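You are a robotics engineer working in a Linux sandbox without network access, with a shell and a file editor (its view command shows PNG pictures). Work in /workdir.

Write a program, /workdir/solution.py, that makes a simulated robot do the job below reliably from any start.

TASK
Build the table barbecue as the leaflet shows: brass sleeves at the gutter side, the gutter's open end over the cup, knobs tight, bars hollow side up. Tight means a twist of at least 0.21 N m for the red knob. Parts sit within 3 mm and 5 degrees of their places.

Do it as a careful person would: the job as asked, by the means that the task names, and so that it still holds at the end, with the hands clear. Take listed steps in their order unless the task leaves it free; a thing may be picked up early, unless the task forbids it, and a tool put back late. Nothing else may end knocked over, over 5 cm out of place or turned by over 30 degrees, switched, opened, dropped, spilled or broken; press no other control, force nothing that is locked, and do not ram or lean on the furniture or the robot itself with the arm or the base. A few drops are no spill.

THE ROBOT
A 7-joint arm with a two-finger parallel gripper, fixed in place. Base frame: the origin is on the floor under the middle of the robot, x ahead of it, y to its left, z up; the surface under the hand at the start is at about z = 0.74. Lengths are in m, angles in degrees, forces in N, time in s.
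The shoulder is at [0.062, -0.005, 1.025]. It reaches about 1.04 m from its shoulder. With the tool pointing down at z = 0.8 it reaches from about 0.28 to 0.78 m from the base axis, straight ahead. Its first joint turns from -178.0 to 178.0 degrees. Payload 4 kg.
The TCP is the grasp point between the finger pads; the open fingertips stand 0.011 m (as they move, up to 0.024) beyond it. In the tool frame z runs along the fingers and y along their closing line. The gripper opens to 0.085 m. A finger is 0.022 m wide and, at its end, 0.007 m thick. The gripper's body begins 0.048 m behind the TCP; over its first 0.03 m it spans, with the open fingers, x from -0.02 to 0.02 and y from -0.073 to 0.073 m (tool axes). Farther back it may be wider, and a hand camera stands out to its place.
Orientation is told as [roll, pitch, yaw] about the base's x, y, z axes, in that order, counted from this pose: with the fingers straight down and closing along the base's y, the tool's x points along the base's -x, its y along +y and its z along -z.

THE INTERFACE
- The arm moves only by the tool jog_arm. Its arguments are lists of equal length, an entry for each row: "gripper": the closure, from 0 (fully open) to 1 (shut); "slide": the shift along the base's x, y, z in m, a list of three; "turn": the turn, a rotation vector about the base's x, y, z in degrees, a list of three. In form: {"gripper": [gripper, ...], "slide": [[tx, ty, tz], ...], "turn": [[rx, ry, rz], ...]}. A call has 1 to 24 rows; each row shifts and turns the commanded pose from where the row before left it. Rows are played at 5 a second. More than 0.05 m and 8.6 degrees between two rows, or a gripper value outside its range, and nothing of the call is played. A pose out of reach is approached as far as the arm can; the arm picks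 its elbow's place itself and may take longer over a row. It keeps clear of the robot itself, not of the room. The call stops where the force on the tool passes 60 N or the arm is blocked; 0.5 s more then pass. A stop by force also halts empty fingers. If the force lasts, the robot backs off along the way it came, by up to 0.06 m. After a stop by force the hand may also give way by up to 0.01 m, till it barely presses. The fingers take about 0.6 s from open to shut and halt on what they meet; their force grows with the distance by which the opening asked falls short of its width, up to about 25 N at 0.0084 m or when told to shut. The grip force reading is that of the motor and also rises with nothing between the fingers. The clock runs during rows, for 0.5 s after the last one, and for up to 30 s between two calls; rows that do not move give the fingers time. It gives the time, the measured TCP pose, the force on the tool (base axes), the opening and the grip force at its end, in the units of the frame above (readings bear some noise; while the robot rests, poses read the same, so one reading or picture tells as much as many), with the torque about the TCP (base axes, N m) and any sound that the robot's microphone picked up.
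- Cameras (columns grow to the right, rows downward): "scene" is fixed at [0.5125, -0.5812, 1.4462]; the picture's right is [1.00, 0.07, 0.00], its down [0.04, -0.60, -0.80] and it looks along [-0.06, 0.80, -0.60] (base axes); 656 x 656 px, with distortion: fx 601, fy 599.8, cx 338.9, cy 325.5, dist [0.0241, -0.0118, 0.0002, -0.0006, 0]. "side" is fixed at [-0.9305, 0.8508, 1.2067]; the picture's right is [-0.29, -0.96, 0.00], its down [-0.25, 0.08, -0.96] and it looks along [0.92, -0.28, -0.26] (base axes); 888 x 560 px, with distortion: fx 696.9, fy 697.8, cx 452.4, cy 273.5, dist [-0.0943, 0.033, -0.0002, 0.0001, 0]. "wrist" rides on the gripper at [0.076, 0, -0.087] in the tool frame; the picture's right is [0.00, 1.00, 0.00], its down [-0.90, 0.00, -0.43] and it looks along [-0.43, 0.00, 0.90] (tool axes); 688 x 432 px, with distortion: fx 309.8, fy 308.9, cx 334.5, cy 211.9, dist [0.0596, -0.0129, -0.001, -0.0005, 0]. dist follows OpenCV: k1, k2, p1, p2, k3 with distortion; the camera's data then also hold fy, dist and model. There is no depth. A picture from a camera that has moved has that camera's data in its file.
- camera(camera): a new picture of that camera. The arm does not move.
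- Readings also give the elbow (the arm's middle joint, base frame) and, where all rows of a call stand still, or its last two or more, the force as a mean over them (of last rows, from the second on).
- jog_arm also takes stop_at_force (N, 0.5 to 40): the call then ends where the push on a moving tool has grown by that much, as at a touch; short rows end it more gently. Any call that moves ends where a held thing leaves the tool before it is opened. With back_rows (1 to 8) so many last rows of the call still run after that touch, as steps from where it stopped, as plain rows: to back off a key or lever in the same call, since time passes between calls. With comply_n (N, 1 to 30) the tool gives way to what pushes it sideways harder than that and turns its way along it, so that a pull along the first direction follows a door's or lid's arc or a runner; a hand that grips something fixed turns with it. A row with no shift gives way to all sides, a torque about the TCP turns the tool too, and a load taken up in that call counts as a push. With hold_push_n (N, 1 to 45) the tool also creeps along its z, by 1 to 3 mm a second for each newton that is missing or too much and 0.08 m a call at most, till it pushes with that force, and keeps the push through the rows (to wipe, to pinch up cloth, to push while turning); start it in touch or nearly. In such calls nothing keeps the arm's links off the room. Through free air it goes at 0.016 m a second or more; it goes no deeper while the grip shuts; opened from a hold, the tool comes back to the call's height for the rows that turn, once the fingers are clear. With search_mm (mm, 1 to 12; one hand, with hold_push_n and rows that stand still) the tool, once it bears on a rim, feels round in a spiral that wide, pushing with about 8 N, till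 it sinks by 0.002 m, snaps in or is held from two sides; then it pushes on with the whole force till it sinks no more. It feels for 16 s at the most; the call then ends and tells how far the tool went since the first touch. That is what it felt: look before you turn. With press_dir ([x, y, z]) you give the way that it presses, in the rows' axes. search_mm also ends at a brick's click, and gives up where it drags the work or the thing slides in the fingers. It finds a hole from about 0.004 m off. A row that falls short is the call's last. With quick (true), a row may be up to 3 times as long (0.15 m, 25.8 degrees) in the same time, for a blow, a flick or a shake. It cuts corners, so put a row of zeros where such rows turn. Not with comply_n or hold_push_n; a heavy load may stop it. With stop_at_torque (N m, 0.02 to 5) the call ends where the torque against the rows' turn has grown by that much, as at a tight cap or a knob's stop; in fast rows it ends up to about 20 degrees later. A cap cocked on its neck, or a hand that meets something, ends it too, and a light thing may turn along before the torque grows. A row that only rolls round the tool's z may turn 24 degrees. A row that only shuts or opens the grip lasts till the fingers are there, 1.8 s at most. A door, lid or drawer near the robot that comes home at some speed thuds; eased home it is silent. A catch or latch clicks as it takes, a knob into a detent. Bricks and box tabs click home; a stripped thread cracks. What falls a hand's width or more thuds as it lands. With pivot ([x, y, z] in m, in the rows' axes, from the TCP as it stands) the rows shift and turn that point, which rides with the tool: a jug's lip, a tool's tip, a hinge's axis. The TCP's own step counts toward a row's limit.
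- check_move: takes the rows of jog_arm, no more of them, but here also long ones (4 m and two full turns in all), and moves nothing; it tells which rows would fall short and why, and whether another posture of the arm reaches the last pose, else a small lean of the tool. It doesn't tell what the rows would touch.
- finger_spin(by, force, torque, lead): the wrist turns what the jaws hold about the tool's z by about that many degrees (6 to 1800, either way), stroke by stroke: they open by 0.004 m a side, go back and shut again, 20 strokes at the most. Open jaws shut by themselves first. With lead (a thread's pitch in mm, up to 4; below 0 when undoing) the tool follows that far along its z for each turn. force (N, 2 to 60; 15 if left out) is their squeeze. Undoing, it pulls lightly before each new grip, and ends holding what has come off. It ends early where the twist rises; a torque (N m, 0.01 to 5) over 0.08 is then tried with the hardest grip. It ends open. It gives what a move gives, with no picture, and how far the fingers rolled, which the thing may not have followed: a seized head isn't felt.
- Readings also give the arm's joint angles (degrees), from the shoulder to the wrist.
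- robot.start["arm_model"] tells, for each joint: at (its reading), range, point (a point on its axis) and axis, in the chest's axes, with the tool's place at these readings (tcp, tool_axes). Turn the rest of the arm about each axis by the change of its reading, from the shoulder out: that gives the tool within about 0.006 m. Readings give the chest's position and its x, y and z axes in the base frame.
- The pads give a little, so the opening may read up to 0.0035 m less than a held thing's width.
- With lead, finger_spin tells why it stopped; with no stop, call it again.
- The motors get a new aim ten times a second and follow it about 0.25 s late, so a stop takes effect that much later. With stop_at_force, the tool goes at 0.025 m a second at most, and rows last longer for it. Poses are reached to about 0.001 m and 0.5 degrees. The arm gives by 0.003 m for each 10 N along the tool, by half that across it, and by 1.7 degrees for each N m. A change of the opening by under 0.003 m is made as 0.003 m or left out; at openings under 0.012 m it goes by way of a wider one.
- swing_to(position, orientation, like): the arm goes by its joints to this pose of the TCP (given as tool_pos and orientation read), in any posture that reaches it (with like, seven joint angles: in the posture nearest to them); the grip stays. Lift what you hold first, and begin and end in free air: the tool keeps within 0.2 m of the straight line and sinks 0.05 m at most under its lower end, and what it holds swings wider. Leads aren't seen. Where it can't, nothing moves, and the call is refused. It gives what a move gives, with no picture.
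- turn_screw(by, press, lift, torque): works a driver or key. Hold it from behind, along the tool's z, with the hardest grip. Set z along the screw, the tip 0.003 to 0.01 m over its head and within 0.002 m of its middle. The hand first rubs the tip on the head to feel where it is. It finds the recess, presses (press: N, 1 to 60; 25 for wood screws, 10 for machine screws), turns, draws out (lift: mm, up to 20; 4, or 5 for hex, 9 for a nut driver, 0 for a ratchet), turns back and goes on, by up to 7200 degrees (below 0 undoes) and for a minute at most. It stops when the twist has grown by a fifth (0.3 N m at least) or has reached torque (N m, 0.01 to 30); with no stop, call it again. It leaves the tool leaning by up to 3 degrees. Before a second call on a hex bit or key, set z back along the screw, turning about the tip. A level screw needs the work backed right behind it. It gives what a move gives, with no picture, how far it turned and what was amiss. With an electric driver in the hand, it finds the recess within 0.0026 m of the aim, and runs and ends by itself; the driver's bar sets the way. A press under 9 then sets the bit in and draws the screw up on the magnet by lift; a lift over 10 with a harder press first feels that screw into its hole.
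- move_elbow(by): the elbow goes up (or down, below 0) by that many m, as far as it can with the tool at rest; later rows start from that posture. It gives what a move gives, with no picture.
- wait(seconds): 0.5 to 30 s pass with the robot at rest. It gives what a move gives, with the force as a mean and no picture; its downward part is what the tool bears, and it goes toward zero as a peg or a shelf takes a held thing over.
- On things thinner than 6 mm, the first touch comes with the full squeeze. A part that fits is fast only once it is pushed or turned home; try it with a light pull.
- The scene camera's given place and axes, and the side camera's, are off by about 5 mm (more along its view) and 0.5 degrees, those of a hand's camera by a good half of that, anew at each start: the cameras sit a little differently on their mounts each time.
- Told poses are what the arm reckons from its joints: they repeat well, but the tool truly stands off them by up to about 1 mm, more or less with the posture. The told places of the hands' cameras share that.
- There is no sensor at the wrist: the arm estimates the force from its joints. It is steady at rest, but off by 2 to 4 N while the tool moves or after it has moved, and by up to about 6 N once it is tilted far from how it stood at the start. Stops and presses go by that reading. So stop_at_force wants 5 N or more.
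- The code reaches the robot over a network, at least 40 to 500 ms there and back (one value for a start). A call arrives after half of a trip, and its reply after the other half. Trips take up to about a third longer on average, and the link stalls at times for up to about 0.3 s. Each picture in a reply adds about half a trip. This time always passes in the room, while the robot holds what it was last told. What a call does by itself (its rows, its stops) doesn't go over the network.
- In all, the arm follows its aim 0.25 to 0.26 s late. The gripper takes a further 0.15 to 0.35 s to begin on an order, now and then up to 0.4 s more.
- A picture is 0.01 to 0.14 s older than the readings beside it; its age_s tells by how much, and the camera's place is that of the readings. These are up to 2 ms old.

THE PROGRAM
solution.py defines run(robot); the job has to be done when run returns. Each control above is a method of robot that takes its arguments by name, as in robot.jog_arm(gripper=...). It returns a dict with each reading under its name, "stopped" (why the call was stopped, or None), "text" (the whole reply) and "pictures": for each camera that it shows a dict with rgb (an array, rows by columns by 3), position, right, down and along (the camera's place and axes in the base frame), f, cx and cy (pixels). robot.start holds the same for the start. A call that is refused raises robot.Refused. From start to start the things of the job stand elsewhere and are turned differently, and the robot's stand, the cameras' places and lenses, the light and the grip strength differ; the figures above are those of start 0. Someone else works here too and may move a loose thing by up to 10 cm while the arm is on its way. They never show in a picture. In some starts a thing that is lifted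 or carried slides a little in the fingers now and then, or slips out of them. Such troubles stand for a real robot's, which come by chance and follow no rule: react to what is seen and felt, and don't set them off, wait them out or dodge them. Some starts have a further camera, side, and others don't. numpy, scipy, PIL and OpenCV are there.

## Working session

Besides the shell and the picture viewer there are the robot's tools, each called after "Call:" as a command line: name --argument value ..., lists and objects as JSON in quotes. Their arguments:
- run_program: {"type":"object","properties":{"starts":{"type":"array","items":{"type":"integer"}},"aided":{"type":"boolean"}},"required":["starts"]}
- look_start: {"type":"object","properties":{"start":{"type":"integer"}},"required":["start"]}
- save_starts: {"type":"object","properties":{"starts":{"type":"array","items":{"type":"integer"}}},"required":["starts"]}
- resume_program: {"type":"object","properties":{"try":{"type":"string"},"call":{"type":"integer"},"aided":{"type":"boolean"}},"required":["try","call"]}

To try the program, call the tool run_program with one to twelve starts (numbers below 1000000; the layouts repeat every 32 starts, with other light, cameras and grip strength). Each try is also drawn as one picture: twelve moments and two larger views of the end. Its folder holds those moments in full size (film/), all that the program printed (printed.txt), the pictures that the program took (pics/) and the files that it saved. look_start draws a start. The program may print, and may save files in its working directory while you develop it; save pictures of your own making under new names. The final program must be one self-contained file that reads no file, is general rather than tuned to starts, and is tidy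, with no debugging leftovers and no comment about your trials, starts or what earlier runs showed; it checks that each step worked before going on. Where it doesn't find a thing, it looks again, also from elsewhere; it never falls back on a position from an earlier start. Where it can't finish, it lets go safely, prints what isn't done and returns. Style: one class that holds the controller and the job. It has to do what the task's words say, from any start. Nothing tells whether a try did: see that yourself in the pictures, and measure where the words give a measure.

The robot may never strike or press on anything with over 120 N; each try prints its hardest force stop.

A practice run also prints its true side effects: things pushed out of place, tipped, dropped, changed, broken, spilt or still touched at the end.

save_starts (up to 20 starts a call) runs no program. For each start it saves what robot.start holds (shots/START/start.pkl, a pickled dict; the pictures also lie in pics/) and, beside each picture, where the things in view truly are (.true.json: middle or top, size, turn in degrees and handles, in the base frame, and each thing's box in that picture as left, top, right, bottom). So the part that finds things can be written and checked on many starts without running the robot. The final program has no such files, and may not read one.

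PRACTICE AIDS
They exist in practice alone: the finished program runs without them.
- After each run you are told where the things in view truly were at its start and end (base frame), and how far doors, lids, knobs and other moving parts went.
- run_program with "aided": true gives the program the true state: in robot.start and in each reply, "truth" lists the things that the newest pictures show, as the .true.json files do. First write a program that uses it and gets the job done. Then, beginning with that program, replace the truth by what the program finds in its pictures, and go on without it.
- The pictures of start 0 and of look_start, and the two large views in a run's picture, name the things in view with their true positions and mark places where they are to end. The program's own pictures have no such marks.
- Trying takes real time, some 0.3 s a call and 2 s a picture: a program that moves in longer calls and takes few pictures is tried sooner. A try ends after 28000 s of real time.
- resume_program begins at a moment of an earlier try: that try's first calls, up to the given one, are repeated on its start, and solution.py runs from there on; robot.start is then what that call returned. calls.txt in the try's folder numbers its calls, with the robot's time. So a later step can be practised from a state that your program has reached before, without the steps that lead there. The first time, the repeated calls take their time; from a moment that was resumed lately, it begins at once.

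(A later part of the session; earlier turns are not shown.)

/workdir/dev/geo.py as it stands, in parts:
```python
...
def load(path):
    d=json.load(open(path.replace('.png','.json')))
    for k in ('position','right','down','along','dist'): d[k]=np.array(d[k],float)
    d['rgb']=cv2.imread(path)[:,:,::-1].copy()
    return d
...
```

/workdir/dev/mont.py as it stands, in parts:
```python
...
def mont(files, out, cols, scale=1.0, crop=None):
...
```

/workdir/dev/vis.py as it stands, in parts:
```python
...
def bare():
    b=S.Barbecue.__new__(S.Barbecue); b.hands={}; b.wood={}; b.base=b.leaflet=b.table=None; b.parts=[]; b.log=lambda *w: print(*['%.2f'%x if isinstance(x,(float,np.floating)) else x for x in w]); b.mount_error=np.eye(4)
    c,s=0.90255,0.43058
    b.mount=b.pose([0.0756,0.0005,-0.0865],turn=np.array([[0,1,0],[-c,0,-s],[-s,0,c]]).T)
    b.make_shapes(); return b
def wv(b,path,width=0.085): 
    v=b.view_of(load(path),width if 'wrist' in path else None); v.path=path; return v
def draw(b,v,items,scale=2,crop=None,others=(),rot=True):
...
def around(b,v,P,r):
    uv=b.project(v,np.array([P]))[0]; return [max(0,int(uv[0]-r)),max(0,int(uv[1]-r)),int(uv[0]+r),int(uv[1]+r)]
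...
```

```bash
cd /workdir; cat src/40_arm.py src/50_survey.py
```

```text
    # ------------------------------------------------------------------ arm

    def hand_pose(self, position, yaw, lean=(0, 0, 0)):
        """The tool pose with the fingers down, turned by yaw and then leant by a rotation vector."""
        turn = Rot.from_rotvec(lean) * Rot.from_euler('z', yaw)
        return self.pose(position, turn=turn.as_matrix() @ FINGERS_DOWN)

    def yaw_and_lean(self, T):
        axis = np.cross(-UP, T[:3, 2])
        size = np.linalg.norm(axis)
        lean = axis * math.atan2(size, -T[2, 2]) / max(size, 1e-9)
        return self.yaw_of(Rot.from_rotvec(-lean).as_matrix() @ T[:3, :3] @ FINGERS_DOWN), lean

    def bearing(self, position):
        return math.atan2(position[1] - self.shoulder[1], position[0] - self.shoulder[0])

    def wrist_turn(self, T):
        """About the last joint's angle (rad) at a tool pose; 0 has the camera away from the robot."""
        return wrap(self.yaw_and_lean(T)[0] - self.bearing(T[:3, 3]) + math.pi)

    def stretch(self, T):
        """The distance from the shoulder to the wrist at a tool pose."""
        return np.linalg.norm(T[:3, 3] - HAND_LENGTH * T[:3, 2] - self.shoulder)

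    def reachable(self, T):
        return STRETCH[0] < self.stretch(T) < STRETCH[1] and abs(self.wrist_turn(T)) < WRIST_TURN

    def note(self, reply):
        """Keeps a reply's readings; where the arm stopped or fell short, it is aimed where it is."""
        self.state = reply
        turn = Rot.from_euler('xyz', reply['orientation'], degrees=True).as_matrix() @ FINGERS_DOWN
        self.tool = self.pose(reply['tool_pos'], turn=turn)
        self.width = reply['gripper_width']
        if reply['stopped'] or self.aim is None or not self.near(self.tool, self.aim, 6 * MM, 3):
            self.aim = self.tool.copy()
        return reply

    def near(self, A, B, distance, degrees):
        return np.linalg.norm(A[:3, 3] - B[:3, 3]) < distance and self.angle_between(A, B) < degrees

    def within_reach(self, T):
        """A tool pose, moved level towards or away from the shoulder as far as it takes to reach it."""
        wrist = T[:3, 3] - HAND_LENGTH * T[:3, 2] - self.shoulder
        out = math.hypot(wrist[0], wrist[1])
        allowed = math.sqrt(max(np.clip(np.linalg.norm(wrist), *STRETCH) ** 2 - wrist[2] ** 2, 0))
        return self.shifted(T, (allowed / out - 1) * wrist * (1, 1, 0))

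    def path(self, start, goal, pace):
        """Poses from start to goal, pace (m) apart at most, round the shoulder and clear of the wrist's stop."""
        (yaw0, lean0), (yaw1, lean1) = self.yaw_and_lean(start), self.yaw_and_lean(goal)
        lean0, lean1 = Rot.from_euler('z', -yaw0).apply(lean0), Rot.from_euler('z', -yaw1).apply(lean1)
        p0, p1 = start[:3, 3], goal[:3, 3]
        sweep = wrap(self.bearing(p1) - self.bearing(p0))
        wrist = self.wrist_turn(start)
        if abs(wrist) > 2.4:
            joint = self.state['joint angles'][6] * DEG
            wrist = joint + wrap(wrist - joint) if self.angle_between(start, self.tool) < 10 else wrist
        turn = self.wrist_turn(goal) - wrist + sweep
        if self.angle_between(start, goal) < 12 and abs(sweep) < 0.2:
            turn = wrap(yaw1 - yaw0)
        r0, r1 = (np.linalg.norm((p - self.shoulder)[:2]) for p in (p0, p1))
        length = math.hypot(np.linalg.norm(p1 - p0), 0.3 * sweep * max(r0, r1) * (abs(sweep) > 0.5))
        n = max(1, math.ceil(length / pace - 1e-6), math.ceil((abs(turn) + np.linalg.norm(lean1 - lean0)) / (8 * DEG)))
        poses = []
        for t in np.arange(1, n + 1) / n:
            p = p0 + t * (p1 - p0)
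            if abs(sweep) > 0.5:
                a, r = self.bearing(p0) + t * sweep, r0 + t * (r1 - r0)
                p[:2] = self.shoulder[:2] + r * np.array([math.cos(a), math.sin(a)])
            yaw = yaw0 + t * turn
            poses.append(self.hand_pose(p, yaw, Rot.from_euler('z', yaw).apply(lean0 + t * (lean1 - lean0))))
        return poses

    def room(self, T):
        """The clearance of the hand, and of what it holds, at a tool pose."""
        things = self.things(but=self.held and self.held.part)
        least = self.clearance(self.hand_shape(self.width), T, things)
        if self.held:
            least = min(least, self.clearance(self.shapes[self.held.part.kind], T @ self.held.grip, things))
        return least

    def travel(self, goal):
        """Goes to a pose: up as far as it takes, low over all that stands in the way, and straight down."""
        pace = 0.03 if self.held else 0.04
        way = [self.aim] + self.path(self.aim, goal, 0.6 * pace)
        rises = []
        for T in way:
            rise = 0.0
            while rise < 0.2 and self.room(self.within_reach(self.shifted(T, rise * UP))) < 0.016:
                rise += 0.008
            rises.append(T[2, 3] + rise)
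        steps = np.arange(len(way))
        heights = [np.max(rises - 0.012 * np.maximum(np.abs(steps - k) - 2, 0)) for k in steps]
        heights = np.maximum([T[2, 3] for T in way], np.minimum(heights, max(rises)))
        way = [self.within_reach(self.shifted(T, (z - T[2, 3]) * UP)) for T, z in zip(way, heights)]
        return self.move(way[0], way[0], *way[1:], way[-1], goal, pace=pace)

    def play(self, poses, **options):
        """Sends poses as rows; returns why the arm stopped, or None."""
        for k in range(0, len(poses), 24):
            chain = [self.aim] + poses[k:k + 24]
            steps = list(zip(chain, chain[1:]))
            self.aim = chain[-1]
            self.note(self.robot.jog_arm(
                gripper=[self.closure] * len(steps),
                slide=[(b[:3, 3] - a[:3, 3]).tolist() for a, b in steps],
                turn=[Rot.from_matrix(b[:3, :3] @ a[:3, :3].T).as_rotvec(degrees=True).tolist() for a, b in steps],
                **options))
            if self.trace: self.log('      jog', len(steps), ((self.tool - chain[-1])[:3, 3] / MM).round(1), 'moved', ((chain[-1] - chain[0])[:3, 3] / MM).round(1), '%.2f' % self.angle_between(self.tool, chain[-1]), self.state['stopped'])  # dev
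            if self.state['stopped'] or self.aim is not chain[-1]:
                return self.state['stopped'] or 'fell short'
        return None

    def move(self, *goals, pace=0.04, **options):
        poses = []
        for goal in goals:
            poses += self.path(poses[-1] if poses else self.aim, goal, pace)
        return self.play(poses, **options)

    @staticmethod
    def shifted(T, shift):
        T = T.copy()
        T[:3, 3] += shift
        return T

    def set_opening(self, width):
        self.closure = float(np.clip(1 - width / FULL_OPENING, 0, 1))
        self.play([self.aim])

    def settle(self, goal, tolerance=0.3 * MM):
        """Brings the measured pose onto a goal nearby."""
        self.move(goal, pace=0.01)
        for _ in range(3):
            if self.near(self.tool, goal, tolerance, 0.2):
                break
            error = Rot.from_matrix(goal[:3, :3] @ self.tool[:3, :3].T).as_rotvec()
            turn = Rot.from_rotvec(0.7 * error).as_matrix() @ self.aim[:3, :3]
            self.play([self.pose(self.aim[:3, 3] + 0.7 * (goal - self.tool)[:3, 3], turn=turn)])

    def look(self, camera='wrist'):
        picture = self.robot.camera(camera=camera)['pictures'][camera]
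        return self.view_of(picture, self.width if camera == 'wrist' else None)

    def viewpoint(self, target, height, turn=0.0):
        """A tool pose, height (m) over the table, that has a point in the clear middle of the wrist picture."""
        bearing, out = self.bearing(target), np.linalg.norm((target - self.shoulder)[:2])
        away = np.array([math.cos(bearing), math.sin(bearing), 0])
        lean = np.clip((out - 0.38) / 0.3, 0, 1.3) * 25 * DEG * (1 if abs(turn) < 1 else 0.4)
        T = self.hand_pose([0, 0, TABLE + height], bearing - math.pi + turn, lean * np.cross(away, UP))
        eye = T @ self.mount
        ray = eye[:3, :3] @ [0, -0.12, 1]
        seen = eye[:3, 3] + ray * (target[2] - eye[2, 3]) / ray[2]
        return self.within_reach(self.shifted(T, (target - seen) * (1, 1, 0)))

    def look_at(self, target, height, turn=0.0):
        goal = self.viewpoint(np.asarray(target), height, turn)
        self.travel(goal) if self.leaflet else self.move(goal)
        return self.look()

    # ------------------------------------------------------------------ survey

    def guess_base(self, views, xs, ys):
        """The best fit of the base within xs and ys (m, robot's frame), or None."""
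        fits = [self.fit(self.shapes['base'], guess.pose @ self.pose(yaw=flip), views,
                         [0.02, 0.02, 0.003, 0.004, 0.004, 0.05], reaches=(10, 7, 5, 4, 3, 2))
                for guess in self.candidates('base', views, self.pose(TABLE * UP), xs, ys, 3) for flip in (0, math.pi)]
        best = max(fits, key=lambda fit: fit.share * min(fit.seen, 400), default=None)
        self.log('guess', [round(f.share, 2) for f in fits])  # dev
        return self.pose([*best.pose[:2, 3], TABLE], self.yaw_of(best.pose)) if best and best.share > 0.26 else None

    def measure_base(self, rough):
        """Looks at the base from five sides, which also tells how the wrist camera sits. True if it was there."""
        turns = [130, 60, 0, -60, -130][::1 if self.wrist_turn(self.aim) > 0 else -1]
        views = [self.look_at(rough[:3, 3] + 0.03 * UP, 0.2, turn * DEG) for turn in turns]
        x, y = rough[:2, 3]
        guesses = self.candidates('base', views, self.pose(TABLE * UP), (x - 0.12, x + 0.12), (y - 0.12, y + 0.12), 1)
        results = []
        for T in [guess.pose @ self.pose(yaw=flip) for guess in guesses for flip in (0, math.pi)]:
            self.mount_error = np.eye(4)
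            fit = self.fit(self.shapes['base'], T, views, [0.01, 0.01, 0, 0, 0, 0.03],
                           reaches=(10, 8, 6, 5, 4, 3, 2, 2, 1.5), mount=True)
            front = np.concatenate([(e.weight * (np.abs(e.offset) < 1))[e.local[:, 1] < -0.1] for e in fit.edges])
            results.append((front.mean(), fit, self.mount_error))
            self.log('base', fit.share, front.mean(), self.show(fit.pose, np.eye(4)), self.show(self.mount_error, np.eye(4)))  # dev
        _, fit, self.mount_error = max(results, key=lambda result: result[0], default=(0, None, np.eye(4)))
        if fit is None or fit.share < 0.5:
            self.mount_error = np.eye(4)
            return None
        self.base = Obj(kind='base', pose=self.pose([*fit.pose[:2, 3], TABLE], self.yaw_of(fit.pose)))
        return views

    def find_base(self):
        """Finds the base, by the scene camera or else by a sweep of the wrist camera. Returns the views of it."""
        area = (-0.2, 1.0), (-0.9, 0.9)
        rough = self.guess_base([self.view_of(self.robot.start['pictures']['scene'])], *area)
        views = rough is not None and self.measure_base(rough)
        if not views:
            sweep = [self.look_at([*(self.shoulder[:2] + 0.55 * np.array([math.cos(a), math.sin(a)])), TABLE], 0.3)
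                     for a in np.arange(-60, 91, 30) * DEG]
            rough = self.guess_base(sweep, *area)
            views = rough is not None and self.measure_base(rough)
        return views

    def table_views(self, turn=0.0):
        """Wrist pictures that cover the table."""
        spots = [(-0.46, -0.08), (-0.28, -0.15), (0, -0.22), (0.28, -0.15), (0.47, -0.08), (0.32, 0.08)]
        spots = self.apply(self.base.pose, np.c_[spots, np.zeros(len(spots))])
        if np.linalg.norm(spots[0] - self.aim[:3, 3]) > np.linalg.norm(spots[-1] - self.aim[:3, 3]):
            spots = spots[::-1]
        return [self.look_at(spot, 0.26, turn) for spot in spots]

    def survey(self):
        """Finds the base, the leaflet, the table and the parts. False without the base."""
        self.set_opening(FULL_OPENING)
        views = self.find_base()
        if not views:
            return False
        views += self.table_views()
        self.measure_table(views)
        self.find_leaflet(self.look('scene'), views)
        self.find_parts(views, *self.table.T)
        for part in self.parts:  # dev
            self.log(part.kind, self.show(part.pose))  # dev
        return True

    def rescan(self, views, bounds):
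        """Forgets the loose parts within bounds (base's frame) and finds them anew. True if none is missing."""
        back = np.linalg.inv(self.base.pose)
        self.parts = [part for part in self.parts if part.place or not (
            (self.apply(back, part.pose[:3, 3])[:2] > bounds[0]) & (self.apply(back, part.pose[:3, 3])[:2] < bounds[1])).all()]
        self.find_parts(views, *(bounds + [[-0.01], [0.01]]).T)
        self.log('rescan', {kind: self.missing(kind) for kind in list(KINDS)[1:] if self.missing(kind)})  # dev
        return not any(self.missing(kind) for kind in list(KINDS)[1:])

    def look_again(self, near=None):
        """Brings the list of parts up to date: first around a point, then, while one is missing, all over the table."""
        self.closure = 0.0
        if near is not None:
            middle = self.apply(np.linalg.inv(self.base.pose), near)[:2]
            spot = np.array([*near[:2], TABLE])
            views = [self.look_at(spot, 0.22, turn * DEG) for turn in (0, 50)]
            if self.rescan(views, np.clip([middle - 0.13, middle + 0.13], *self.table)):
                return
        views = []
        for turn in (0, -70):
            views += self.table_views(turn * DEG)
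            if self.rescan(views, self.table):
                return
```

```bash
cd /workdir; cat src/60_plan.py src/70_handle.py; cat dev/mk.py dev/resume.py dev/x3.py dev/x4.py
```

```text
    # ------------------------------------------------------------------ planning

    @staticmethod
    def grip_width(kind):
        return KINDS[kind].size[1] * MM

    def grip_pose(self, kind, pitch, offset=0.0):
        """The tool in a part's frame: the camera towards +x, the fingers pitched that way, offset (m) along x."""
        height = KINDS[kind].tips * MM + 0.011 * abs(math.sin(pitch))
        tips = [offset + (self.shapes[kind].high[2] - height) / 2 * math.tan(pitch), 0, height]
        return self.hand_pose(tips, math.pi, (0, -pitch, 0)) @ self.pose([0, 0, -self.tip_length(self.grip_width(kind))])

    def turnings(self, kind, T, either_way=True):
        """The poses at which a part looks as it does at T."""
        yaws = np.arange(0, 360, 15) if KINDS[kind].round else (0, 180) if either_way else (0,)
        return [T @ self.pose(yaw=yaw * DEG) for yaw in yaws]

    def strain(self, T, rise):
        """How awkward a tool pose, and the one that lies rise (m) over it, are for the arm; inf out of reach."""
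        stretches = [self.stretch(T), self.stretch(self.shifted(T, rise * UP))]
        turn = abs(self.wrist_turn(T))
        if min(stretches) < STRETCH[0] or max(stretches) > STRETCH[1] or turn > WRIST_TURN:
            return math.inf
        inward = -T[:2, 2] @ (T[:2, 3] - self.shoulder[:2]) / np.linalg.norm(T[:2, 3] - self.shoulder[:2])
        if inward > 0.12 + max(0, 0.55 - max(stretches)) * 2.5:
            return math.inf
        return (max(0, max(stretches) - 0.69) / 0.03 + max(0, 0.32 - min(stretches)) / 0.06
                + 0.2 * (turn / WRIST_TURN) ** 2 + max(0, turn - 120 * DEG))

    def best_hold(self, kind, poses, grip, rise, things, spare):
        """Of poses of a part, the one that the hand can best hold with a grip: (cost, pose)."""
        hand = self.hand_shape(self.grip_width(kind) + spare)
        best = (math.inf, None)
        for cost, T in sorted(((self.strain(T @ grip, rise), T) for T in poses), key=lambda entry: entry[0]):
            if cost >= best[0]:
                break
            if self.clearance(hand, T @ grip, []) > MM:
                room = self.clearance(hand, T @ grip, things, table=False)
                cost += max(0, 1 - room / 0.008) ** 2 if room > 0 else math.inf
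                best = min(best, (cost, T), key=lambda entry: entry[0])
        return best

    def place_pose(self, kind, place):
        turn = Rot.from_euler('yz', [-BAR_SLOPE, math.pi / 2]) if kind == 'bar' else Rot.identity()
        return self.base.pose @ self.pose(np.array(place) * MM, turn=turn.as_matrix())

    def rolled(self, T, roll):
        """A pose, tipped about its origin by roll (rad) so that its top comes towards the base's gutter side."""
        return self.pose(T[:3, 3], turn=Rot.from_rotvec(roll * self.base.pose[:3, 0]).as_matrix() @ T[:3, :3])

    def plan(self, part, step):
        """The best way to take a part and to bring it to a step's place with one grip, or None."""
        kind, things = part.kind, self.things(but=part)
        goals = self.turnings(kind, step.pose, kind != 'gutter')
        best = Obj(cost=math.inf)
        for pitch in np.arange(0, 46, 5) * DEG:
            grip = self.grip_pose(kind, pitch)
            cost, source = self.best_hold(kind, self.turnings(kind, part.pose, kind != 'gutter'), grip, 0.03, things, 0.008)
            cost += abs(pitch - 10 * DEG) / (40 * DEG)
            if cost >= best.cost:
                continue
            for roll in np.arange(0, MOST_ROLL.get(kind, 0) + 1) * DEG:
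                poses = [self.shifted(self.rolled(T, roll), self.grip_width(kind) / 2 * math.sin(roll) * UP) for T in goals]
                more, goal = self.best_hold(kind, poses, grip, step.entry + 0.008, things, 0.006)
                if cost + more + roll / (3 * DEG) < best.cost:
                    best = Obj(cost=cost + more + roll / (3 * DEG), part=part, grip=grip, source=source, goal=goal,
                               pitch=pitch, roll=roll)
        return best if best.cost < math.inf else None

    # ------------------------------------------------------------------ taking and placing

    def recheck(self, part, views, slack=0.004):
        """Fits a part anew where it was last seen. True if it is still there."""
        fit = self.fit_lying(part.kind, part.pose, views, self.things(but=part), slack, (8, 5, 3, 2, 1.5))
        self.log('  recheck', part.kind, fit.share, fit.seen, self.show(fit.pose, part.pose))  # dev
        if fit.share < 0.4 or fit.seen < 40:
            return False
        part.pose = fit.pose
        return True

    def take(self, plan):
        """Grips a part as planned and lifts it. True if it is in the hand."""
        part, width = plan.part, self.grip_width(plan.part.kind)
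        way_round = np.linalg.inv(part.pose) @ plan.source
        self.closure = 0.0
        self.travel(self.within_reach(self.shifted(plan.source @ plan.grip, 0.11 * UP)))
        views = [self.look()]
        if not self.recheck(part, views):
            return False
        self.closure = 1 - (width + 0.008) / FULL_OPENING
        rise = self.shapes[part.kind].high[2] - KINDS[part.kind].tips * MM + 0.008
        self.move(self.shifted(part.pose @ way_round @ plan.grip, rise * UP), pace=0.025)
        if not self.recheck(part, [self.look()], 0.002):
            return False
        source = part.pose @ way_round
        goal = source @ plan.grip
        self.settle(self.shifted(goal, rise * UP), 0.6 * MM)
        stop = self.move(goal, pace=0.005, stop_at_force=8)
        self.log('  down', stop, self.show(self.tool, goal), self.state['force'])  # dev
        self.set_opening(width - 0.012)
        self.log('  shut', self.width / MM, self.state['gripper_force'], self.state['force'])  # dev
        if abs(self.width - width + 0.001) > 0.004:
            return False
        grip = np.linalg.inv(plan.grip)
        grip[:3, 3] = (np.linalg.inv(self.tool) @ source)[:3, 3] * (1, 0, 1)
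        self.held = Obj(part=part, grip=grip)
        self.see_held([self.look()])  # dev
        stop = self.move(self.within_reach(self.shifted(self.aim, 0.035 * UP)), pace=0.012)
        self.log('  lifted', stop, self.width / MM, self.state['force'], self.state['ft_torque'])  # dev
        self.see_held([self.look()])
        return True

    def see_held(self, views):
        """Measures how the part sits in the hand."""
        part, view = self.held.part, views[-1]
        free = [0.002, 0.0004, 0.001, 0.005, 0.02, 0 if KINDS[part.kind].round else 0.004]
        T = view.tool @ self.held.grip
        fit = self.fit(self.shapes[part.kind], T, [view], free, (), (10, 6, 4, 3, 2))
        self.log('  held', fit.share, fit.seen, self.show(fit.pose, T), (fit.doubt * 1000).round(2))  # dev
        self.held.grip = np.linalg.inv(view.tool) @ fit.pose

    def see_base(self, views):
        """The base's pose as it shows from here."""
        others = [part for part in self.parts if not (self.held and part is self.held.part)]
        if self.held:
            others.append(Obj(kind=self.held.part.kind, pose=views[-1].tool @ self.held.grip))
        fit = self.fit(self.shapes['base'], self.base.pose, views, [0.001, 0.001, 0.0005, 0.0005, 0.0005, 0.0005], others, (6, 4, 3, 2))
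        self.log('  base', fit.share, fit.seen, self.show(fit.pose), (fit.doubt * 1000).round(2))  # dev
        return fit.pose

    def put(self, plan, step):
        """Brings the held part to its place and lets it go."""
        part = plan.part
        local = np.linalg.inv(self.base.pose) @ plan.goal

        def tool_for(base, rise):
            return self.shifted(base @ local, rise * UP) @ np.linalg.inv(self.held.grip)

        stop = self.travel(self.within_reach(tool_for(self.base.pose, step.entry + 0.02)))
        self.log('  carried', stop, self.width / MM)  # dev
        view = self.look()
        self.see_held([view])
        base = self.see_base([view])
        self.settle(tool_for(base, step.entry + 0.004))
        view = self.look()
        self.see_held([view])
        base = self.see_base([view])
        self.settle(tool_for(base, step.entry + 0.003))
        self.log('  over', self.show(self.tool @ self.held.grip, base @ local), self.state['force'])  # dev
        goal = self.shifted(self.aim, -(step.entry + 0.004) * UP)
        stop = self.move(goal, pace=0.003, stop_at_force=8)
        self.log('  set', stop, self.show(self.tool @ self.held.grip, base @ local), self.state['force'], self.state['ft_torque'])  # dev
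        self.see_held([self.look()])  # dev
        if part.kind == 'knob':
            return
        self.set_opening(self.grip_width(part.kind) + 0.006)
        self.held = None
        part.pose, part.place = plan.goal, step
        self.move(self.within_reach(self.shifted(self.aim, 0.04 * UP)), pace=0.015)
        self.closure = 0.0
        self.move(self.within_reach(self.shifted(self.aim, 0.06 * UP)))
        view = self.look()
        fit = self.fit(self.shapes[part.kind], part.pose, [view], [0.002, 0.002, 0.001, 0.01, 0.01, 0.01], self.things(but=part), (6, 4, 3, 2))
        self.log('  placed', fit.share, fit.seen, self.show(fit.pose, self.see_base([view]) @ local))  # dev

    def install(self, step):
        for _ in range(3):
            plans = [self.plan(part, step) for part in self.parts if part.kind == step.kind and part.place is None]
            plan = min((plan for plan in plans if plan), key=lambda plan: plan.cost)
            self.log('STEP', step.kind, self.show(step.pose), 'pitch', plan.pitch / DEG, 'roll', plan.roll / DEG, self.show(plan.source))  # dev
            if self.take(plan):
                self.put(plan, step)
                return True
            self.look_again(plan.part.pose[:3, 3])

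    def steps(self):
        return [Obj(kind=kind, pose=self.place_pose(kind, place), entry=entry * MM) for kind, place, entry in STEPS]

import sys; sys.path.insert(0,'/workdir/dev')
import build
open('/workdir/solution.py','w').write(build.source(98)+'\n'+open('/workdir/dev/resume.py').read()+open(sys.argv[1]).read())
def resumed(robot, state, start, closure=0.0):
    import pickle
    class P:
        def __getattr__(s, k): return getattr(robot, k)
    p = P(); p.start = pickle.load(open('/workdir/shots/%d/start.pkl' % (start % 32), 'rb'))
    b = Barbecue(p)
    b.__dict__.update(pickle.load(open(state, 'rb')))
    b.closure = closure
    b.aim = None
    b.note(robot.wait(seconds=0.5))
    return b
def dump(b, name):
    import pickle
    pickle.dump(dict(base=b.base,leaflet=b.leaflet,table=b.table,parts=b.parts,mount_error=b.mount_error,wood=b.wood,mount=b.mount,held=b.held),open(name,'wb'))
def run(robot):
    import pickle
    b=Barbecue(robot)
    b.survey()
    for k,step in enumerate(b.steps()[:10]):
        if not b.install(step): break
        pickle.dump(dict(base=b.base,leaflet=b.leaflet,table=b.table,parts=b.parts,mount_error=b.mount_error,wood=b.wood,mount=b.mount),open('state%d.pkl'%k,'wb'))
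def run(robot):
    b=resumed(robot,'/workdir/runs/011_start1/state9.pkl',1)
    step=b.steps()[12]
    part=[p for p in b.parts if p.kind=='knob']
    plans=[b.plan(p,step) for p in part]; plan=min(plans,key=lambda q:q.cost)
    plan.grip=b.grip_pose('knob',0.0)
    step.pose=b.shifted(step.pose,[0,0,0.009]); plan.goal=b.shifted(plan.goal,[0,0,0.009]); step.entry=0.001
    b.take(plan); b.put(plan,step)
    dump(b,'state.pkl')
    def st(tag): b.log(tag,b.show(b.tool@b.held.grip),b.state['force'],b.state['ft_torque'],b.state['stopped'])
    for i in range(6):
        b.move(b.shifted(b.aim,[0,0,-0.001])); st('down')
        if b.state['force'][2]>7: break
    b.look()
    for i in range(8):
        r=robot.finger_spin(by=360,force=20,torque=0.25,lead=1.5); b.note(r); st('spin'); b.log(r['text'][:900] if i==0 else r['text'][-400:])
        v=b.look()
        f=b.fit(b.shapes['knob'],b.pose((b.tool@b.held.grip)[:3,3]),[v],[.001,.001,.004,.01,.01,0],(),(10,6,4,3,2)); b.log('knob',f.share,b.show(f.pose))
        if r['stopped']: break
```

```bash
cd /workdir; cat dev/vis.py dev/k2.py dev/p1.py dev/c1.py dev/build.py; cat runs/012_start1/log.txt | grep -v jog | cut -c1-420; ls runs/012_start1 runs/012_start1/pics
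```

```text
import sys; sys.path.insert(0,'/workdir/dev')
from geo import *
from mont import mont
import build
S=build.module(); MM=1e-3; DEG=np.pi/180
def bare():
    b=S.Barbecue.__new__(S.Barbecue); b.hands={}; b.wood={}; b.base=b.leaflet=b.table=None; b.parts=[]; b.log=lambda *w: print(*['%.2f'%x if isinstance(x,(float,np.floating)) else x for x in w]); b.mount_error=np.eye(4)
    c,s=0.90255,0.43058
    b.mount=b.pose([0.0756,0.0005,-0.0865],turn=np.array([[0,1,0],[-c,0,-s],[-s,0,c]]).T)
    b.make_shapes(); return b
def wv(b,path,width=0.085): 
    v=b.view_of(load(path),width if 'wrist' in path else None); v.path=path; return v
def draw(b,v,items,scale=2,crop=None,others=(),rot=True):
    im=cv2.resize(cv2.imread(v.path),None,fx=scale,fy=scale,interpolation=cv2.INTER_CUBIC)
    im=(255*(im/255.)**0.8).astype(np.uint8)
    for shape,T in items:
        e=b.match_edges(b.visible_edges(v,shape,T,others),1.5)
        for uv,w,o in zip(e.uv,e.weight,e.offset):
            col=(0,255,0) if w>0.3 and abs(o)<1 else (255,0,255)
            cv2.circle(im,tuple(np.round(((uv+.5)*scale-.5)*16).astype(int).tolist()),14,col,-1,cv2.LINE_AA,4)
    if crop is not None: im=im[int(crop[1]*scale):int(crop[3]*scale),int(crop[0]*scale):int(crop[2]*scale)]
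    return cv2.rotate(im,cv2.ROTATE_180) if rot and v.tool is not None else im
def lines_report(b,shape,T,views,reach=3,others=(),minn=8):
    acc={}
    for v in views:
        e=b.match_edges(b.visible_edges(v,shape,T,others),reach)
        if not len(e.uv): continue
        sl=b.edge_slopes(e,b.apply(T,e.local))@T[:3,:3]
        for i in np.unique(e.lines):
            k=(e.lines==i)&(e.weight>0.3)
            if k.any(): acc.setdefault(i,[]).append((sl[k],e.offset[k],e.weight[k]))
    for i,L in sorted(acc.items()):
        if i<0: continue
        J,r,w=[np.concatenate(x) for x in zip(*L)]
        if len(r)<minn: continue
        p=shape.points[shape.lines==i]; t=shape.tangents[shape.lines==i]; J=J*MM
        ring=np.abs(t@t[0]).min()<0.9
        x=np.zeros(3)
        for it in range(10):
            ww=w/(1+((r-J@x)/0.6)**2); x=np.linalg.solve(J.T@(J*ww[:,None])+np.eye(3)*0.5,J.T@(ww*r))
        sd=np.sqrt(np.diag(np.linalg.inv(J.T@(J*ww[:,None])+np.eye(3)*0.5)))
        m=p.mean(0)/MM
        print('%3d'%i,'ring' if ring else 'xyz'[np.abs(t[0]).argmax()],np.round(m,1),'->',' '.join('%.1f'%a if s<0.5 else '-' for a,s in zip(m+x,sd)),'n',len(r),'r %.2f'%np.median(np.abs(r-J@x)))
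def around(b,v,P,r):
    uv=b.project(v,np.array([P]))[0]; return [max(0,int(uv[0]-r)),max(0,int(uv[1]-r)),int(uv[0]+r),int(uv[1]+r)]
def ortho(b,v,T,x0,x1,y0,y1,z,s=0.25,axis=2):
    X,Y=np.meshgrid(np.arange(x0,x1,s),np.arange(y1,y0,-s))
    P=np.insert(np.stack([X,Y],-1),axis,z,axis=2)*MM
    uv=b.project(v,b.apply(T,P))
    im=b.sample(cv2.imread(v.path),uv,cv2.INTER_LANCZOS4)
    im=(255*(im/255.)**0.7).astype(np.uint8)
    for x in range(int(np.ceil(x0/10))*10,int(x1),10):
        u=int(round((x-x0)/s)); cv2.line(im,(u,0),(u,8),(0,255,255)); cv2.putText(im,str(x),(u-10,20),0,0.35,(0,255,255))
        for y in range(int(np.ceil(y0/10))*10,int(y1),10): cv2.circle(im,(u,int(round((y1-y)/s))),1,(0,255,255),-1)
    for y in range(int(np.ceil(y0/10))*10,int(y1),10):
        u=int(round((y1-y)/s)); cv2.putText(im,str(y),(2,u+4),0,0.35,(0,255,255))
    return im
f5=sorted(glob.glob('/workdir/runs/005_start0/pics/*wrist.png')); f4=sorted(glob.glob('/workdir/runs/004_start0/pics/*wrist.png'))
f8=sorted(glob.glob('/workdir/runs/008_start0/pics/*wrist.png'))
from pfit import *
st=pickle.load(open('/workdir/runs/012_start1/state.pkl','rb'))
b=bare(); b.__dict__.update(st)
def knob(p):
    a=np.arange(48)*np.pi/24; r=np.tile([p.R,p.Rm,p.R0,p.Rm],12)
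    s=b.prism(2,np.c_[r*np.cos(a),r*np.sin(a)],p.z0,p.H)
    s.edges=s.edges[:48:4]+s.edges[48:]
    s.planes=b.rod(0,0,p.R0-.3,p.z0,p.H).planes
    return b.shape([s],step=2.0)
P0=dict(R=13.6,Rm=12.9,R0=12.6,H=20.5,z0=0.5)
def start(T,vs):
    sh=knob(S.Obj(**P0))
    return max((b.fit(sh,T@b.pose(yaw=a*DEG),vs,[.002,.002,0,0,0,.2],(),(6,4,3,2)) for a in (0,10,20)),key=lambda f:f.share).pose
P='/workdir/runs/012_start1/pics/%d_wrist.png'
V=[wv(b,P%367,.085),wv(b,P%369,.0345)]
inst=[[start(b.held.part.pose,V),V,[.002,.002,0,0,0,.2]]]
A=[wv(b,f) for f in sorted(glob.glob('/workdir/runs/011_start1/pics/*wrist.png'))[1:]]
for k in b.parts:
    if k.kind=='knob' and k is not b.held.part:
        vs=[v for v in A if b.in_frame(v,b.project(v,k.pose[None,:3,3]),30)[0] and not b.covered(v,k.pose[None,:3,3],[])[0] and np.linalg.norm(b.eye(v)[:3,3]-k.pose[:3,3])<0.26]
        print(len(vs))
        for v in vs[:6]: inst.append([start(k.pose,[v]),[v],[.002,.002,0,0,0,.2]])
sh=pfit(b,knob,dict(P0),inst,reaches=(3,3,2.5,2,2,1.5,1.5))
v=wv(b,P%385,.0276); f=max((b.fit(sh,v.tool@b.held.grip@b.pose(yaw=a*DEG),[v],[.002,.001,.002,.005,.02,.2],(),(10,6,4,3,2)) for a in (0,10,20)),key=lambda f:f.share)
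print(f.share,b.show(f.pose))
ims=[draw(b,v,[(sh,f.pose)],4,around(b,v,f.pose[:3,3]+[0,0,.01],55))]
for T,vs,_ in inst[:3]: ims.append(draw(b,vs[-1],[(sh,T)],4,around(b,vs[-1],T[:3,3]+[0,0,.01],45)))
mont(ims,'/workdir/v/a.png',4)
from c1 import *
import time
bases=pickle.load(open('/workdir/v/bases.pkl','rb'))
def world(s):
    b=bare(); b.shoulder=np.array([0.06,0,1.025]); b.held=None
    T=bases[s]; b.base=S.Obj(kind='base',pose=b.pose([*T[:2,3],0.74],(-90 if s==9 else -45)*DEG))
    b.leaflet=S.Obj(kind='leaflet',pose=b.base.pose@b.pose([-.03,.14,0]))
    b.table=np.array([[-.6,-.32],[.6,.3]])
    b.parts=[S.Obj(kind=k,pose=P,place=None) for k,P in truth(s)]
    for x,y in ((.25,0.02),(-.1,-.27),(0,-.3),(.1,-.28)): b.parts.append(S.Obj(kind='knob',pose=b.base.pose@b.pose([x,y,0]),place=None))
    return b
if __name__=='__main__':
  for s in range(32):
    b=world(s); out=[]; t0=time.time()
    for k,place,entry in S.STEPS:
        step=S.Obj(kind=k,pose=b.place_pose(k,place),entry=entry*MM)
        L=[p for p in b.parts if p.kind==k and p.place is None]
        plans=[q for q in (b.plan(p,step) for p in L) if q]
        if not L: out.append(k[:2]+'?'); continue
        if not plans: out.append(k[:2]+'-X'); p=L[0]
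        else:
            q=min(plans,key=lambda q:q.cost); p=q.part; out.append('%s%d%s'%(k[:2],round(q.pitch/DEG),'r%d'%round(q.roll/DEG) if q.roll else ''))
        p.place=step; p.pose=step.pose
    print(s,' '.join(out),round(time.time()-t0))
from vis import *
b=bare()
NAMES={'firebrick':'brick','fat cup':'cup','fat gutter':'gutter','notched rail':'rail','short brass sleeve':'brass sleeve','long black sleeve':'black sleeve','grill bar':'bar'}
def truth(s):
    d={}
    for f in glob.glob('/workdir/shots/%d/pics/*.true.json'%(s%32)):
        for t in json.load(open(f))['things']:
            if t['name'] in NAMES: d[(t['name'],round(t['centre'][0],3),round(t['centre'][1],3))]=t
    return [(NAMES[t['name']],b.pose([t['centre'][0],t['centre'][1],0.74],(t['yaw']+(90 if t['name']=='grill bar' else 0))*DEG)) for t in d.values()]
if __name__=='__main__':
    P=np.full((2,700,700,3),255,np.uint8)
    col={'brick':(90,130,220),'cup':(255,0,255),'gutter':(0,128,255),'rail':(255,150,0),'brass sleeve':(0,200,200),'black sleeve':(0,160,0),'bar':(0,0,0)}
    fs=[(s,'/workdir/shots/%d/pics/000_wrist.png'%s) for s in range(32)]+[(s,f) for s in (2,9,13,27) for f in sorted(glob.glob('/workdir/runs/009_start%d/pics/*wrist.png'%s))[1:7]]
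    for s,f in fs:
        v=wv(b,f); lg=np.log(v.rgb+8)
        a,c=lg[...,0]-lg[...,1],lg[...,1]-lg[...,2]
        w=(a>0.1)&(a<0.45)&(c>0.35)&(c<1.0)&(v.rgb[...,0]>90)
        if w.sum()<500: print(s,'no wood'); continue
        wood=np.median(lg[w],0); 
        if 'shots' in f: print(s,np.round(np.exp(wood)-8),round(wood[0]-wood[1],2),round(wood[1]-wood[2],2),np.percentile(a[w],[5,95]).round(2),np.percentile(c[w],[5,95]).round(2),w.mean().round(2))
        for k,T in truth(s):
            sh=b.shapes[k]; r=np.random.rand(25,3); p=(sh.low+(sh.high-sh.low)*r)*[.7,.7,1]; p[:,2]=sh.high[2]
            p=b.apply(T,p); uv=b.project(v,p); ok=b.in_frame(v,uv)&(uv[:,1]<250)
            if not ok.any(): continue
            q=b.sample(lg,uv[ok][None])[0]-wood
            for x in q:
                cv2.circle(P[0],(int(250+(x[0]-x[1])*400),int(350-(x[1]-x[2])*350)),1,col[k],-1)
                cv2.circle(P[1],(int(550+x[1]*200),int(350-(x[1]-x[2])*350)),1,col[k],-1)
    for i in range(-10,11):
        cv2.line(P[0],(250+i*40,345),(250+i*40,355),(0,0,255));cv2.line(P[0],(245,350+i*35),(255,350+i*35),(0,0,255)); cv2.line(P[1],(550+i*100,345),(550+i*100,355),(0,0,255))
    cv2.imwrite('/workdir/v/a.png',np.hstack(P))
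import glob,sys,os
def source(upto=99):
    return ''.join(open(f).read() for f in sorted(glob.glob('/workdir/src/*.py')) if int(os.path.basename(f)[:2])<=upto)
def module(upto=99):
    import types
    m=types.ModuleType('sol'); open('/tmp/sol_dev.py','w').write(source(upto)); exec(compile(source(upto),'/tmp/sol_dev.py','exec'),m.__dict__); return m
 408.4   recheck knob 0.611 111 [-0.8 -2.3 -0.0 | -0.00 -0.00 -0.00]
 410.0   recheck knob 0.528 111 [0.0 0.8 -0.0 | -0.00 -0.00 -0.00]
 413.5   down None [0.4 0.3 0.4 | 0.00 0.10 0.12] [1.1, -1.7, -0.6]
 414.7   shut 27.600 44.100 [1.4, -1.8, 0.0]
 414.7   held 0.463 111 [-0.2 0.4 -1.1 | -0.04 0.18 0.00] [ 0.5   0.13  0.52  4.65 10.56  0.  ]
 416.0   lifted None 27.600 [0.7, -0.1, -1.4] [-0.02, 0.06, -0.02]
 416.0   held 0.407 111 [-0.4 0.1 -0.5 | 0.02 0.33 0.01] [ 0.58  0.14  0.56  4.75 12.37  0.  ]
 424.1   carried None 27.600
 424.1   held 0.428 111 [-1.0 -0.5 -0.8 | 0.07 0.31 0.01] [ 0.53  0.13  0.54  4.69 12.2   0.  ]
 424.1   base 0.561 571 [0.4 -0.4 -0.6 | 0.00 0.00 -0.01] [0.1  0.12 0.16 0.49 0.49 0.45]
 427.6   held 0.481 111 [-1.0 -0.0 -1.0 | 0.01 0.73 0.01] [ 0.46  0.12  0.51  4.52 11.14  0.  ]
 427.6   base 0.609 536 [0.7 -0.5 -0.3 | 0.00 0.00 -0.01] [0.1  0.1  0.14 0.49 0.49 0.45]
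 431.3   over [0.2 0.4 4.0 | 0.06 0.05 0.02] [0.6, -0.2, -1.4]
 432.3   set None [0.2 0.3 -1.4 | 0.06 0.05 0.02] [-0.1, -0.3, -0.1] [0.11, -0.05, 0.02]
 432.3   held 0.437 111 [-0.4 -0.1 -0.2 | 0.02 0.45 0.01] [ 0.5   0.11  0.54  4.46 12.62  0.  ]
 433.2 down [-134.1 -80.5 95.2 | 0.08 0.50 -179.98] [-0.1, -0.2, 2.1] [0.04, -0.06, 0.0] None
 433.9 down [-134.1 -80.5 95.2 | 0.08 0.50 -179.98] [-0.4, -0.9, 4.1] [0.04, -0.09, 0.02] None
 434.7 down [-134.2 -80.5 95.2 | 0.08 0.50 -179.98] [-0.7, -1.2, 6.1] [0.0, -0.05, 0.02] None
 435.5 down [-134.1 -80.4 95.1 | 0.08 0.50 -179.98] [-0.8, -1.9, 8.0] [0.03, -0.04, 0.02] None
 458.0 spin [-137.2 -79.7 91.0 | 0.58 4.10 0.03] [0.8, 0.2, 0.4] [0.03, -0.06, -0.04] None
 458.0 time: 458.0
tool_pos: [0.3086, 0.4268, 0.8621]
orientation: [-0.5, -2.1, 134.7]
force: [0.8, 0.2, 0.4]
mean force: [1.12, 0.24, -0.25]
ft_torque: [0.03, -0.06, -0.04]
gripper_width: 0.0413
gripper_force: 0.0
joint angles: [83.1, 39.6, 40.0, 94.5, -32.0, 56.7, -77.0]
elbow: [0.0991, 0.2692, 1.3459]
chest position: [-0.0001, 0.0001, 1.0249]
chest axes: [[1.0, 0.0, 0.0], [0.0, 1.0, 0.0], [0.0, 0.0, 1.0]]
fingers rolled: 360.0
strokes: 3
 458.0 knob 0.499 [-136.0 -80.9 94.1 | 0.15 -0.00 45.29]
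 492.0 spin [-139.0 -79.8 88.7 | 0.48 3.90 -0.07] [1.2, -0.2, -1.4] [0.01, 0.05, 0.14] None
 492.0  0.8598]
orientation: [-0.4, -1.9, 134.6]
force: [1.2, -0.2, -1.4]
mean force: [0.73, -0.42, -1.23]
ft_torque: [0.01, 0.05, 0.14]
gripper_width: 0.0408
gripper_force: 0.0
joint angles: [73.7, 36.8, 23.6, 93.9, -19.9, 52.6, -87.6]
elbow: [0.1372, 0.2418, 1.3599]
chest position: [-0.0001, 0.0001, 1.0249]
chest axes: [[1.0, 0.0, 0.0], [0.0, 1.0, 0.0], [0.0, 0.0, 1.0]]
fingers rolled: 360.0
strokes: 4
 492.0 knob 0.359 [-137.2 -79.9 91.8 | 0.02 0.17 45.29]
 525.6 spin [-139.7 -79.9 86.9 | 1.18 4.80 0.15] [-0.5, 0.2, -0.3] [0.01, -0.21, 0.06] None
 525.6 9, 0.8579]
orientation: [-1.1, -2.8, 134.8]
force: [-0.5, 0.2, -0.3]
mean force: [-0.55, 0.15, -0.34]
ft_torque: [0.01, -0.21, 0.06]
gripper_width: 0.0389
gripper_force: 0.1
joint angles: [70.1, 35.8, 18.2, 95.0, -17.1, 50.2, -89.5]
elbow: [0.15, 0.231, 1.3651]
chest position: [-0.0001, 0.0001, 1.0249]
chest axes: [[1.0, 0.0, 0.0], [0.0, 1.0, 0.0], [0.0, 0.0, 1.0]]
fingers rolled: 360.0
strokes: 4
 525.6 knob 0.429 [-138.6 -80.5 89.3 | 0.11 0.11 45.28]
 560.4 spin [-139.9 -79.9 86.5 | 1.28 4.80 -0.24] [1.2, -0.4, -1.8] [-0.04, 0.19, 0.02] None
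 560.4  0.8575]
orientation: [-1.2, -2.8, 134.4]
force: [1.2, -0.4, -1.8]
mean force: [1.56, -0.6, -1.71]
ft_torque: [-0.04, 0.19, 0.02]
gripper_width: 0.0389
gripper_force: 0.1
joint angles: [70.4, 35.8, 18.6, 95.2, -17.4, 50.0, -89.7]
elbow: [0.1489, 0.2321, 1.3648]
chest position: [-0.0001, 0.0001, 1.0249]
chest axes: [[1.0, 0.0, 0.0], [0.0, 1.0, 0.0], [0.0, 0.0, 1.0]]
fingers rolled: 360.0
strokes: 4
 560.4 knob 0.423 [-138.6 -80.4 88.2 | 0.16 0.20 45.29]
 595.1 spin [-139.8 -80.0 85.5 | 0.38 4.70 -0.27] [1.1, -0.7, 0.1] [0.06, 0.14, 0.04] None
 595.1 4282, 0.8565]
orientation: [-0.3, -2.7, 134.4]
force: [1.1, -0.7, 0.1]
mean force: [0.83, -0.88, 0.26]
ft_torque: [0.06, 0.14, 0.04]
gripper_width: 0.0389
gripper_force: 0.0
joint angles: [70.0, 36.5, 18.4, 94.2, -17.3, 51.3, -89.8]
elbow: [0.151, 0.235, 1.362]
chest position: [-0.0001, 0.0001, 1.0249]
chest axes: [[1.0, 0.0, 0.0], [0.0, 1.0, 0.0], [0.0, 0.0, 1.0]]
fingers rolled: 360.0
strokes: 4
 595.1 knob 0.417 [-138.5 -80.7 86.9 | -0.10 0.25 45.29]
 628.9 spin [-139.0 -79.8 84.7 | 0.58 4.40 0.13] [1.2, -0.5, 0.0] [0.19, 0.02, 0.01] None
 628.9 278, 0.8557]
orientation: [-0.5, -2.4, 134.8]
force: [1.2, -0.5, 0.0]
mean force: [0.83, -0.7, -0.21]
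ft_torque: [0.19, 0.02, 0.01]
gripper_width: 0.0389
gripper_force: 0.0
joint angles: [69.6, 36.4, 17.5, 94.4, -16.3, 50.8, -90.3]
elbow: [0.1532, 0.233, 1.362]
chest position: [-0.0001, 0.0001, 1.0249]
chest axes: [[1.0, 0.0, 0.0], [0.0, 1.0, 0.0], [0.0, 0.0, 1.0]]
fingers rolled: 360.0
strokes: 4
 628.9 knob 0.397 [-137.8 -80.8 86.0 | 0.09 -0.03 45.27]
 656.9 spin [-135.4 -81.9 83.7 | 2.68 1.49 79.11] [2.2, -0.9, 0.0] [0.12, 0.25, 0.08] the twist at the wrist rose to the torque asked for
 656.9 0.9, 0.0]
mean force: [2.28, -0.57, 0.07]
ft_torque: [0.12, 0.25, 0.08]
gripper_width: 0.0389
gripper_force: 0.1
joint angles: [54.9, 36.0, -5.5, 94.1, 1.5, 48.4, -26.5]
elbow: [0.2061, 0.199, 1.3659]
chest position: [-0.0001, 0.0001, 1.0249]
chest axes: [[1.0, 0.0, 0.0], [0.0, 1.0, 0.0], [0.0, 0.0, 1.0]]
fingers rolled: 152.0
strokes: 4
stopped: the twist at the wrist rose to the torque asked for
 656.9 knob 0.431 [-134.3 -81.4 87.6 | 0.02 0.10 45.27]
runs/012_start1:
calls.txt
film
film.png
log.txt
pics
printed.txt
solution.py
state.pkl

runs/012_start1/pics:
364_wrist.json
364_wrist.png
367_wrist.json
367_wrist.png
369_wrist.json
369_wrist.png
375_wrist.json
375_wrist.png
377_wrist.json
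377_wrist.png
380_wrist.json
380_wrist.png
385_wrist.json
385_wrist.png
391_wrist.json
391_wrist.png
397_wrist.json
397_wrist.png
399_wrist.json
399_wrist.png
402_wrist.json
402_wrist.png
405_wrist.json
405_wrist.png
408_wrist.json
408_wrist.png
411_wrist.json
411_wrist.png
414_wrist.json
414_wrist.png
416_wrist.json
416_wrist.png
```

View /workdir/start0/pics/000_scene.png

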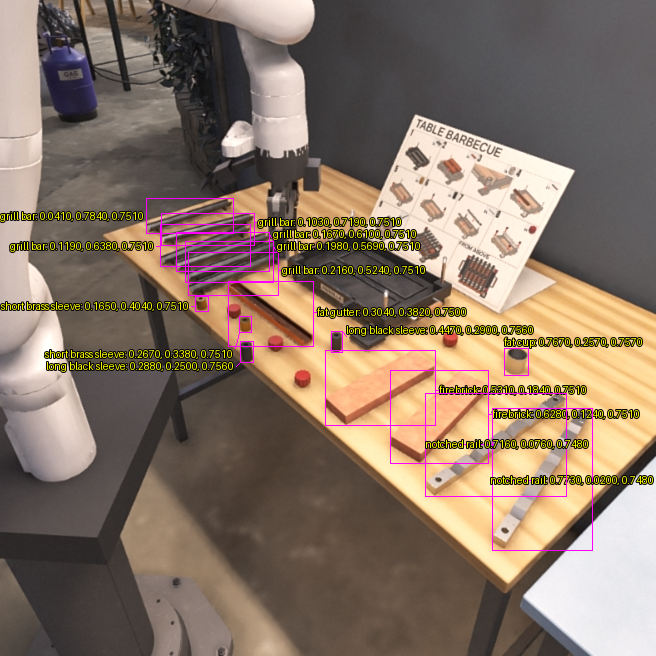

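```bash
cd /workdir/dev; cat > k3.py <<'E'
from vis import *
import pickle
st=pickle.load(open('/workdir/runs/012_start1/state.pkl','rb'))
b=bare(); b.__dict__.update(st)
P='/workdir/runs/012_start1/pics/%d_wrist.png'
ims=[]
for n,w in ((369,.0345),(377,.0276),(391,.0276),(397,.0276),(405,.039),(416,.039)):
    v=wv(b,P%n,w)
    p=(v.tool@b.held.grip)[:3,3]+[0,0,.01]
    ims.append(draw(b,v,[],4,around(b,v,p,55)))
mont(ims,'/workdir/v/a.png',3)
E
python k3.py; cat pfit.py mont.py
```

```text
from vis import *
from scipy.spatial import cKDTree
def pfit(b,make,P,inst,fixed=(),reaches=(3,2.5,2,1.5,1.5),mount=False,prior=2.0):
    """inst: list of [T,views,free]"""
    keys=[k for k in P if k not in fixed]; n=len(keys); P0=dict(P)
    for reach in reaches:
        sh=make(S.Obj(**P)); shs=[make(S.Obj(**{**P,k:P[k]+1e-3})) for k in keys]
        N=n+6*len(inst)+6; rows=[]
        for ii,(T,views,free) in enumerate(inst):
            for v in views:
                e=b.match_edges(b.visible_edges(v,sh,T),reach)
                if len(e.uv)<3: continue
                pts=b.apply(T,e.local); sl=b.edge_slopes(e,pts); eye=b.eye(v); J=np.zeros((len(pts),N))
                le=b.apply(np.linalg.inv(T),eye[:3,3])
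                for j,s2 in enumerate(shs):
                    q=b.contour(S.Obj(**{**vars(s2),'solids':[]}),le)[0]; d,i=cKDTree(q).query(e.local)
                    J[:,j]=((q[i]-e.local)@T[:3,:3].T*sl).sum(1)/1e-3*(d<1e-5)
                J[:,n+6*ii:n+6*ii+6]=np.c_[sl@T[:3,:3],np.cross(pts-T[:3,3],sl)@T[:3,:3]]
                if v.tool is not None: J[:,-6:]=np.c_[-sl@eye[:3,:3],-np.cross(pts-eye[:3,3],sl)@eye[:3,:3]]
                rows.append((J,e.offset,e.weight))
        J,r,w=[np.concatenate(x) for x in zip(*rows)]
        sp=np.r_[np.full(n,prior),np.concatenate([np.maximum(i[2],1e-7) for i in inst]),S.MOUNT_SPREAD if mount else np.full(6,1e-7)]
        x=np.zeros(N)
        for it in range(6):
            ww=w/(1+((r-J@x)/(0.4*reach))**2)**2; H=J.T@(J*ww[:,None])+np.diag(sp**-2.); x=np.linalg.solve(H,J.T@(ww*r))
        for j,k in enumerate(keys): P[k]+=x[j]
        for ii,i in enumerate(inst): i[0]=i[0]@b.nudge(x[n+6*ii:n+6*ii+6])
        if mount: b.mount_error=b.mount_error@b.nudge(x[-6:])
    sd=np.sqrt(np.diag(np.linalg.inv(H)))
    print(' '.join('%s=%.2f(%.2f)'%(k,P[k],s) for k,s in zip(keys,sd)))
    k=w>0.3; print('inlier',np.mean(np.abs(r[k])<0.7),'found',k.mean(),'med',np.median(np.abs(r[k])))
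    for i in inst: print(np.round(i[0][:3,3],4),round(b.yaw_of(i[0])/DEG,2))
    if mount: print(b.mount_error[:3,3]/MM,Rot.from_matrix(b.mount_error[:3,:3]).as_rotvec(degrees=True))
    return make(S.Obj(**P))
import cv2, sys, numpy as np
def mont(files, out, cols, scale=1.0, crop=None):
    ims=[]
    for f in files:
        im=cv2.imread(f) if isinstance(f,str) else f
        if crop: im=im[crop[1]:crop[3],crop[0]:crop[2]]
        im=cv2.resize(im,None,fx=scale,fy=scale,interpolation=cv2.INTER_AREA if scale<1 else cv2.INTER_CUBIC)
        ims.append(im)
    h=max(i.shape[0] for i in ims); w=max(i.shape[1] for i in ims)
    rows=(len(ims)+cols-1)//cols
    M=np.zeros((rows*h,cols*w,3),np.uint8)
    for k,i in enumerate(ims):
        M[(k//cols)*h:(k//cols)*h+i.shape[0],(k%cols)*w:(k%cols)*w+i.shape[1]]=i
    cv2.imwrite(out,M)
```

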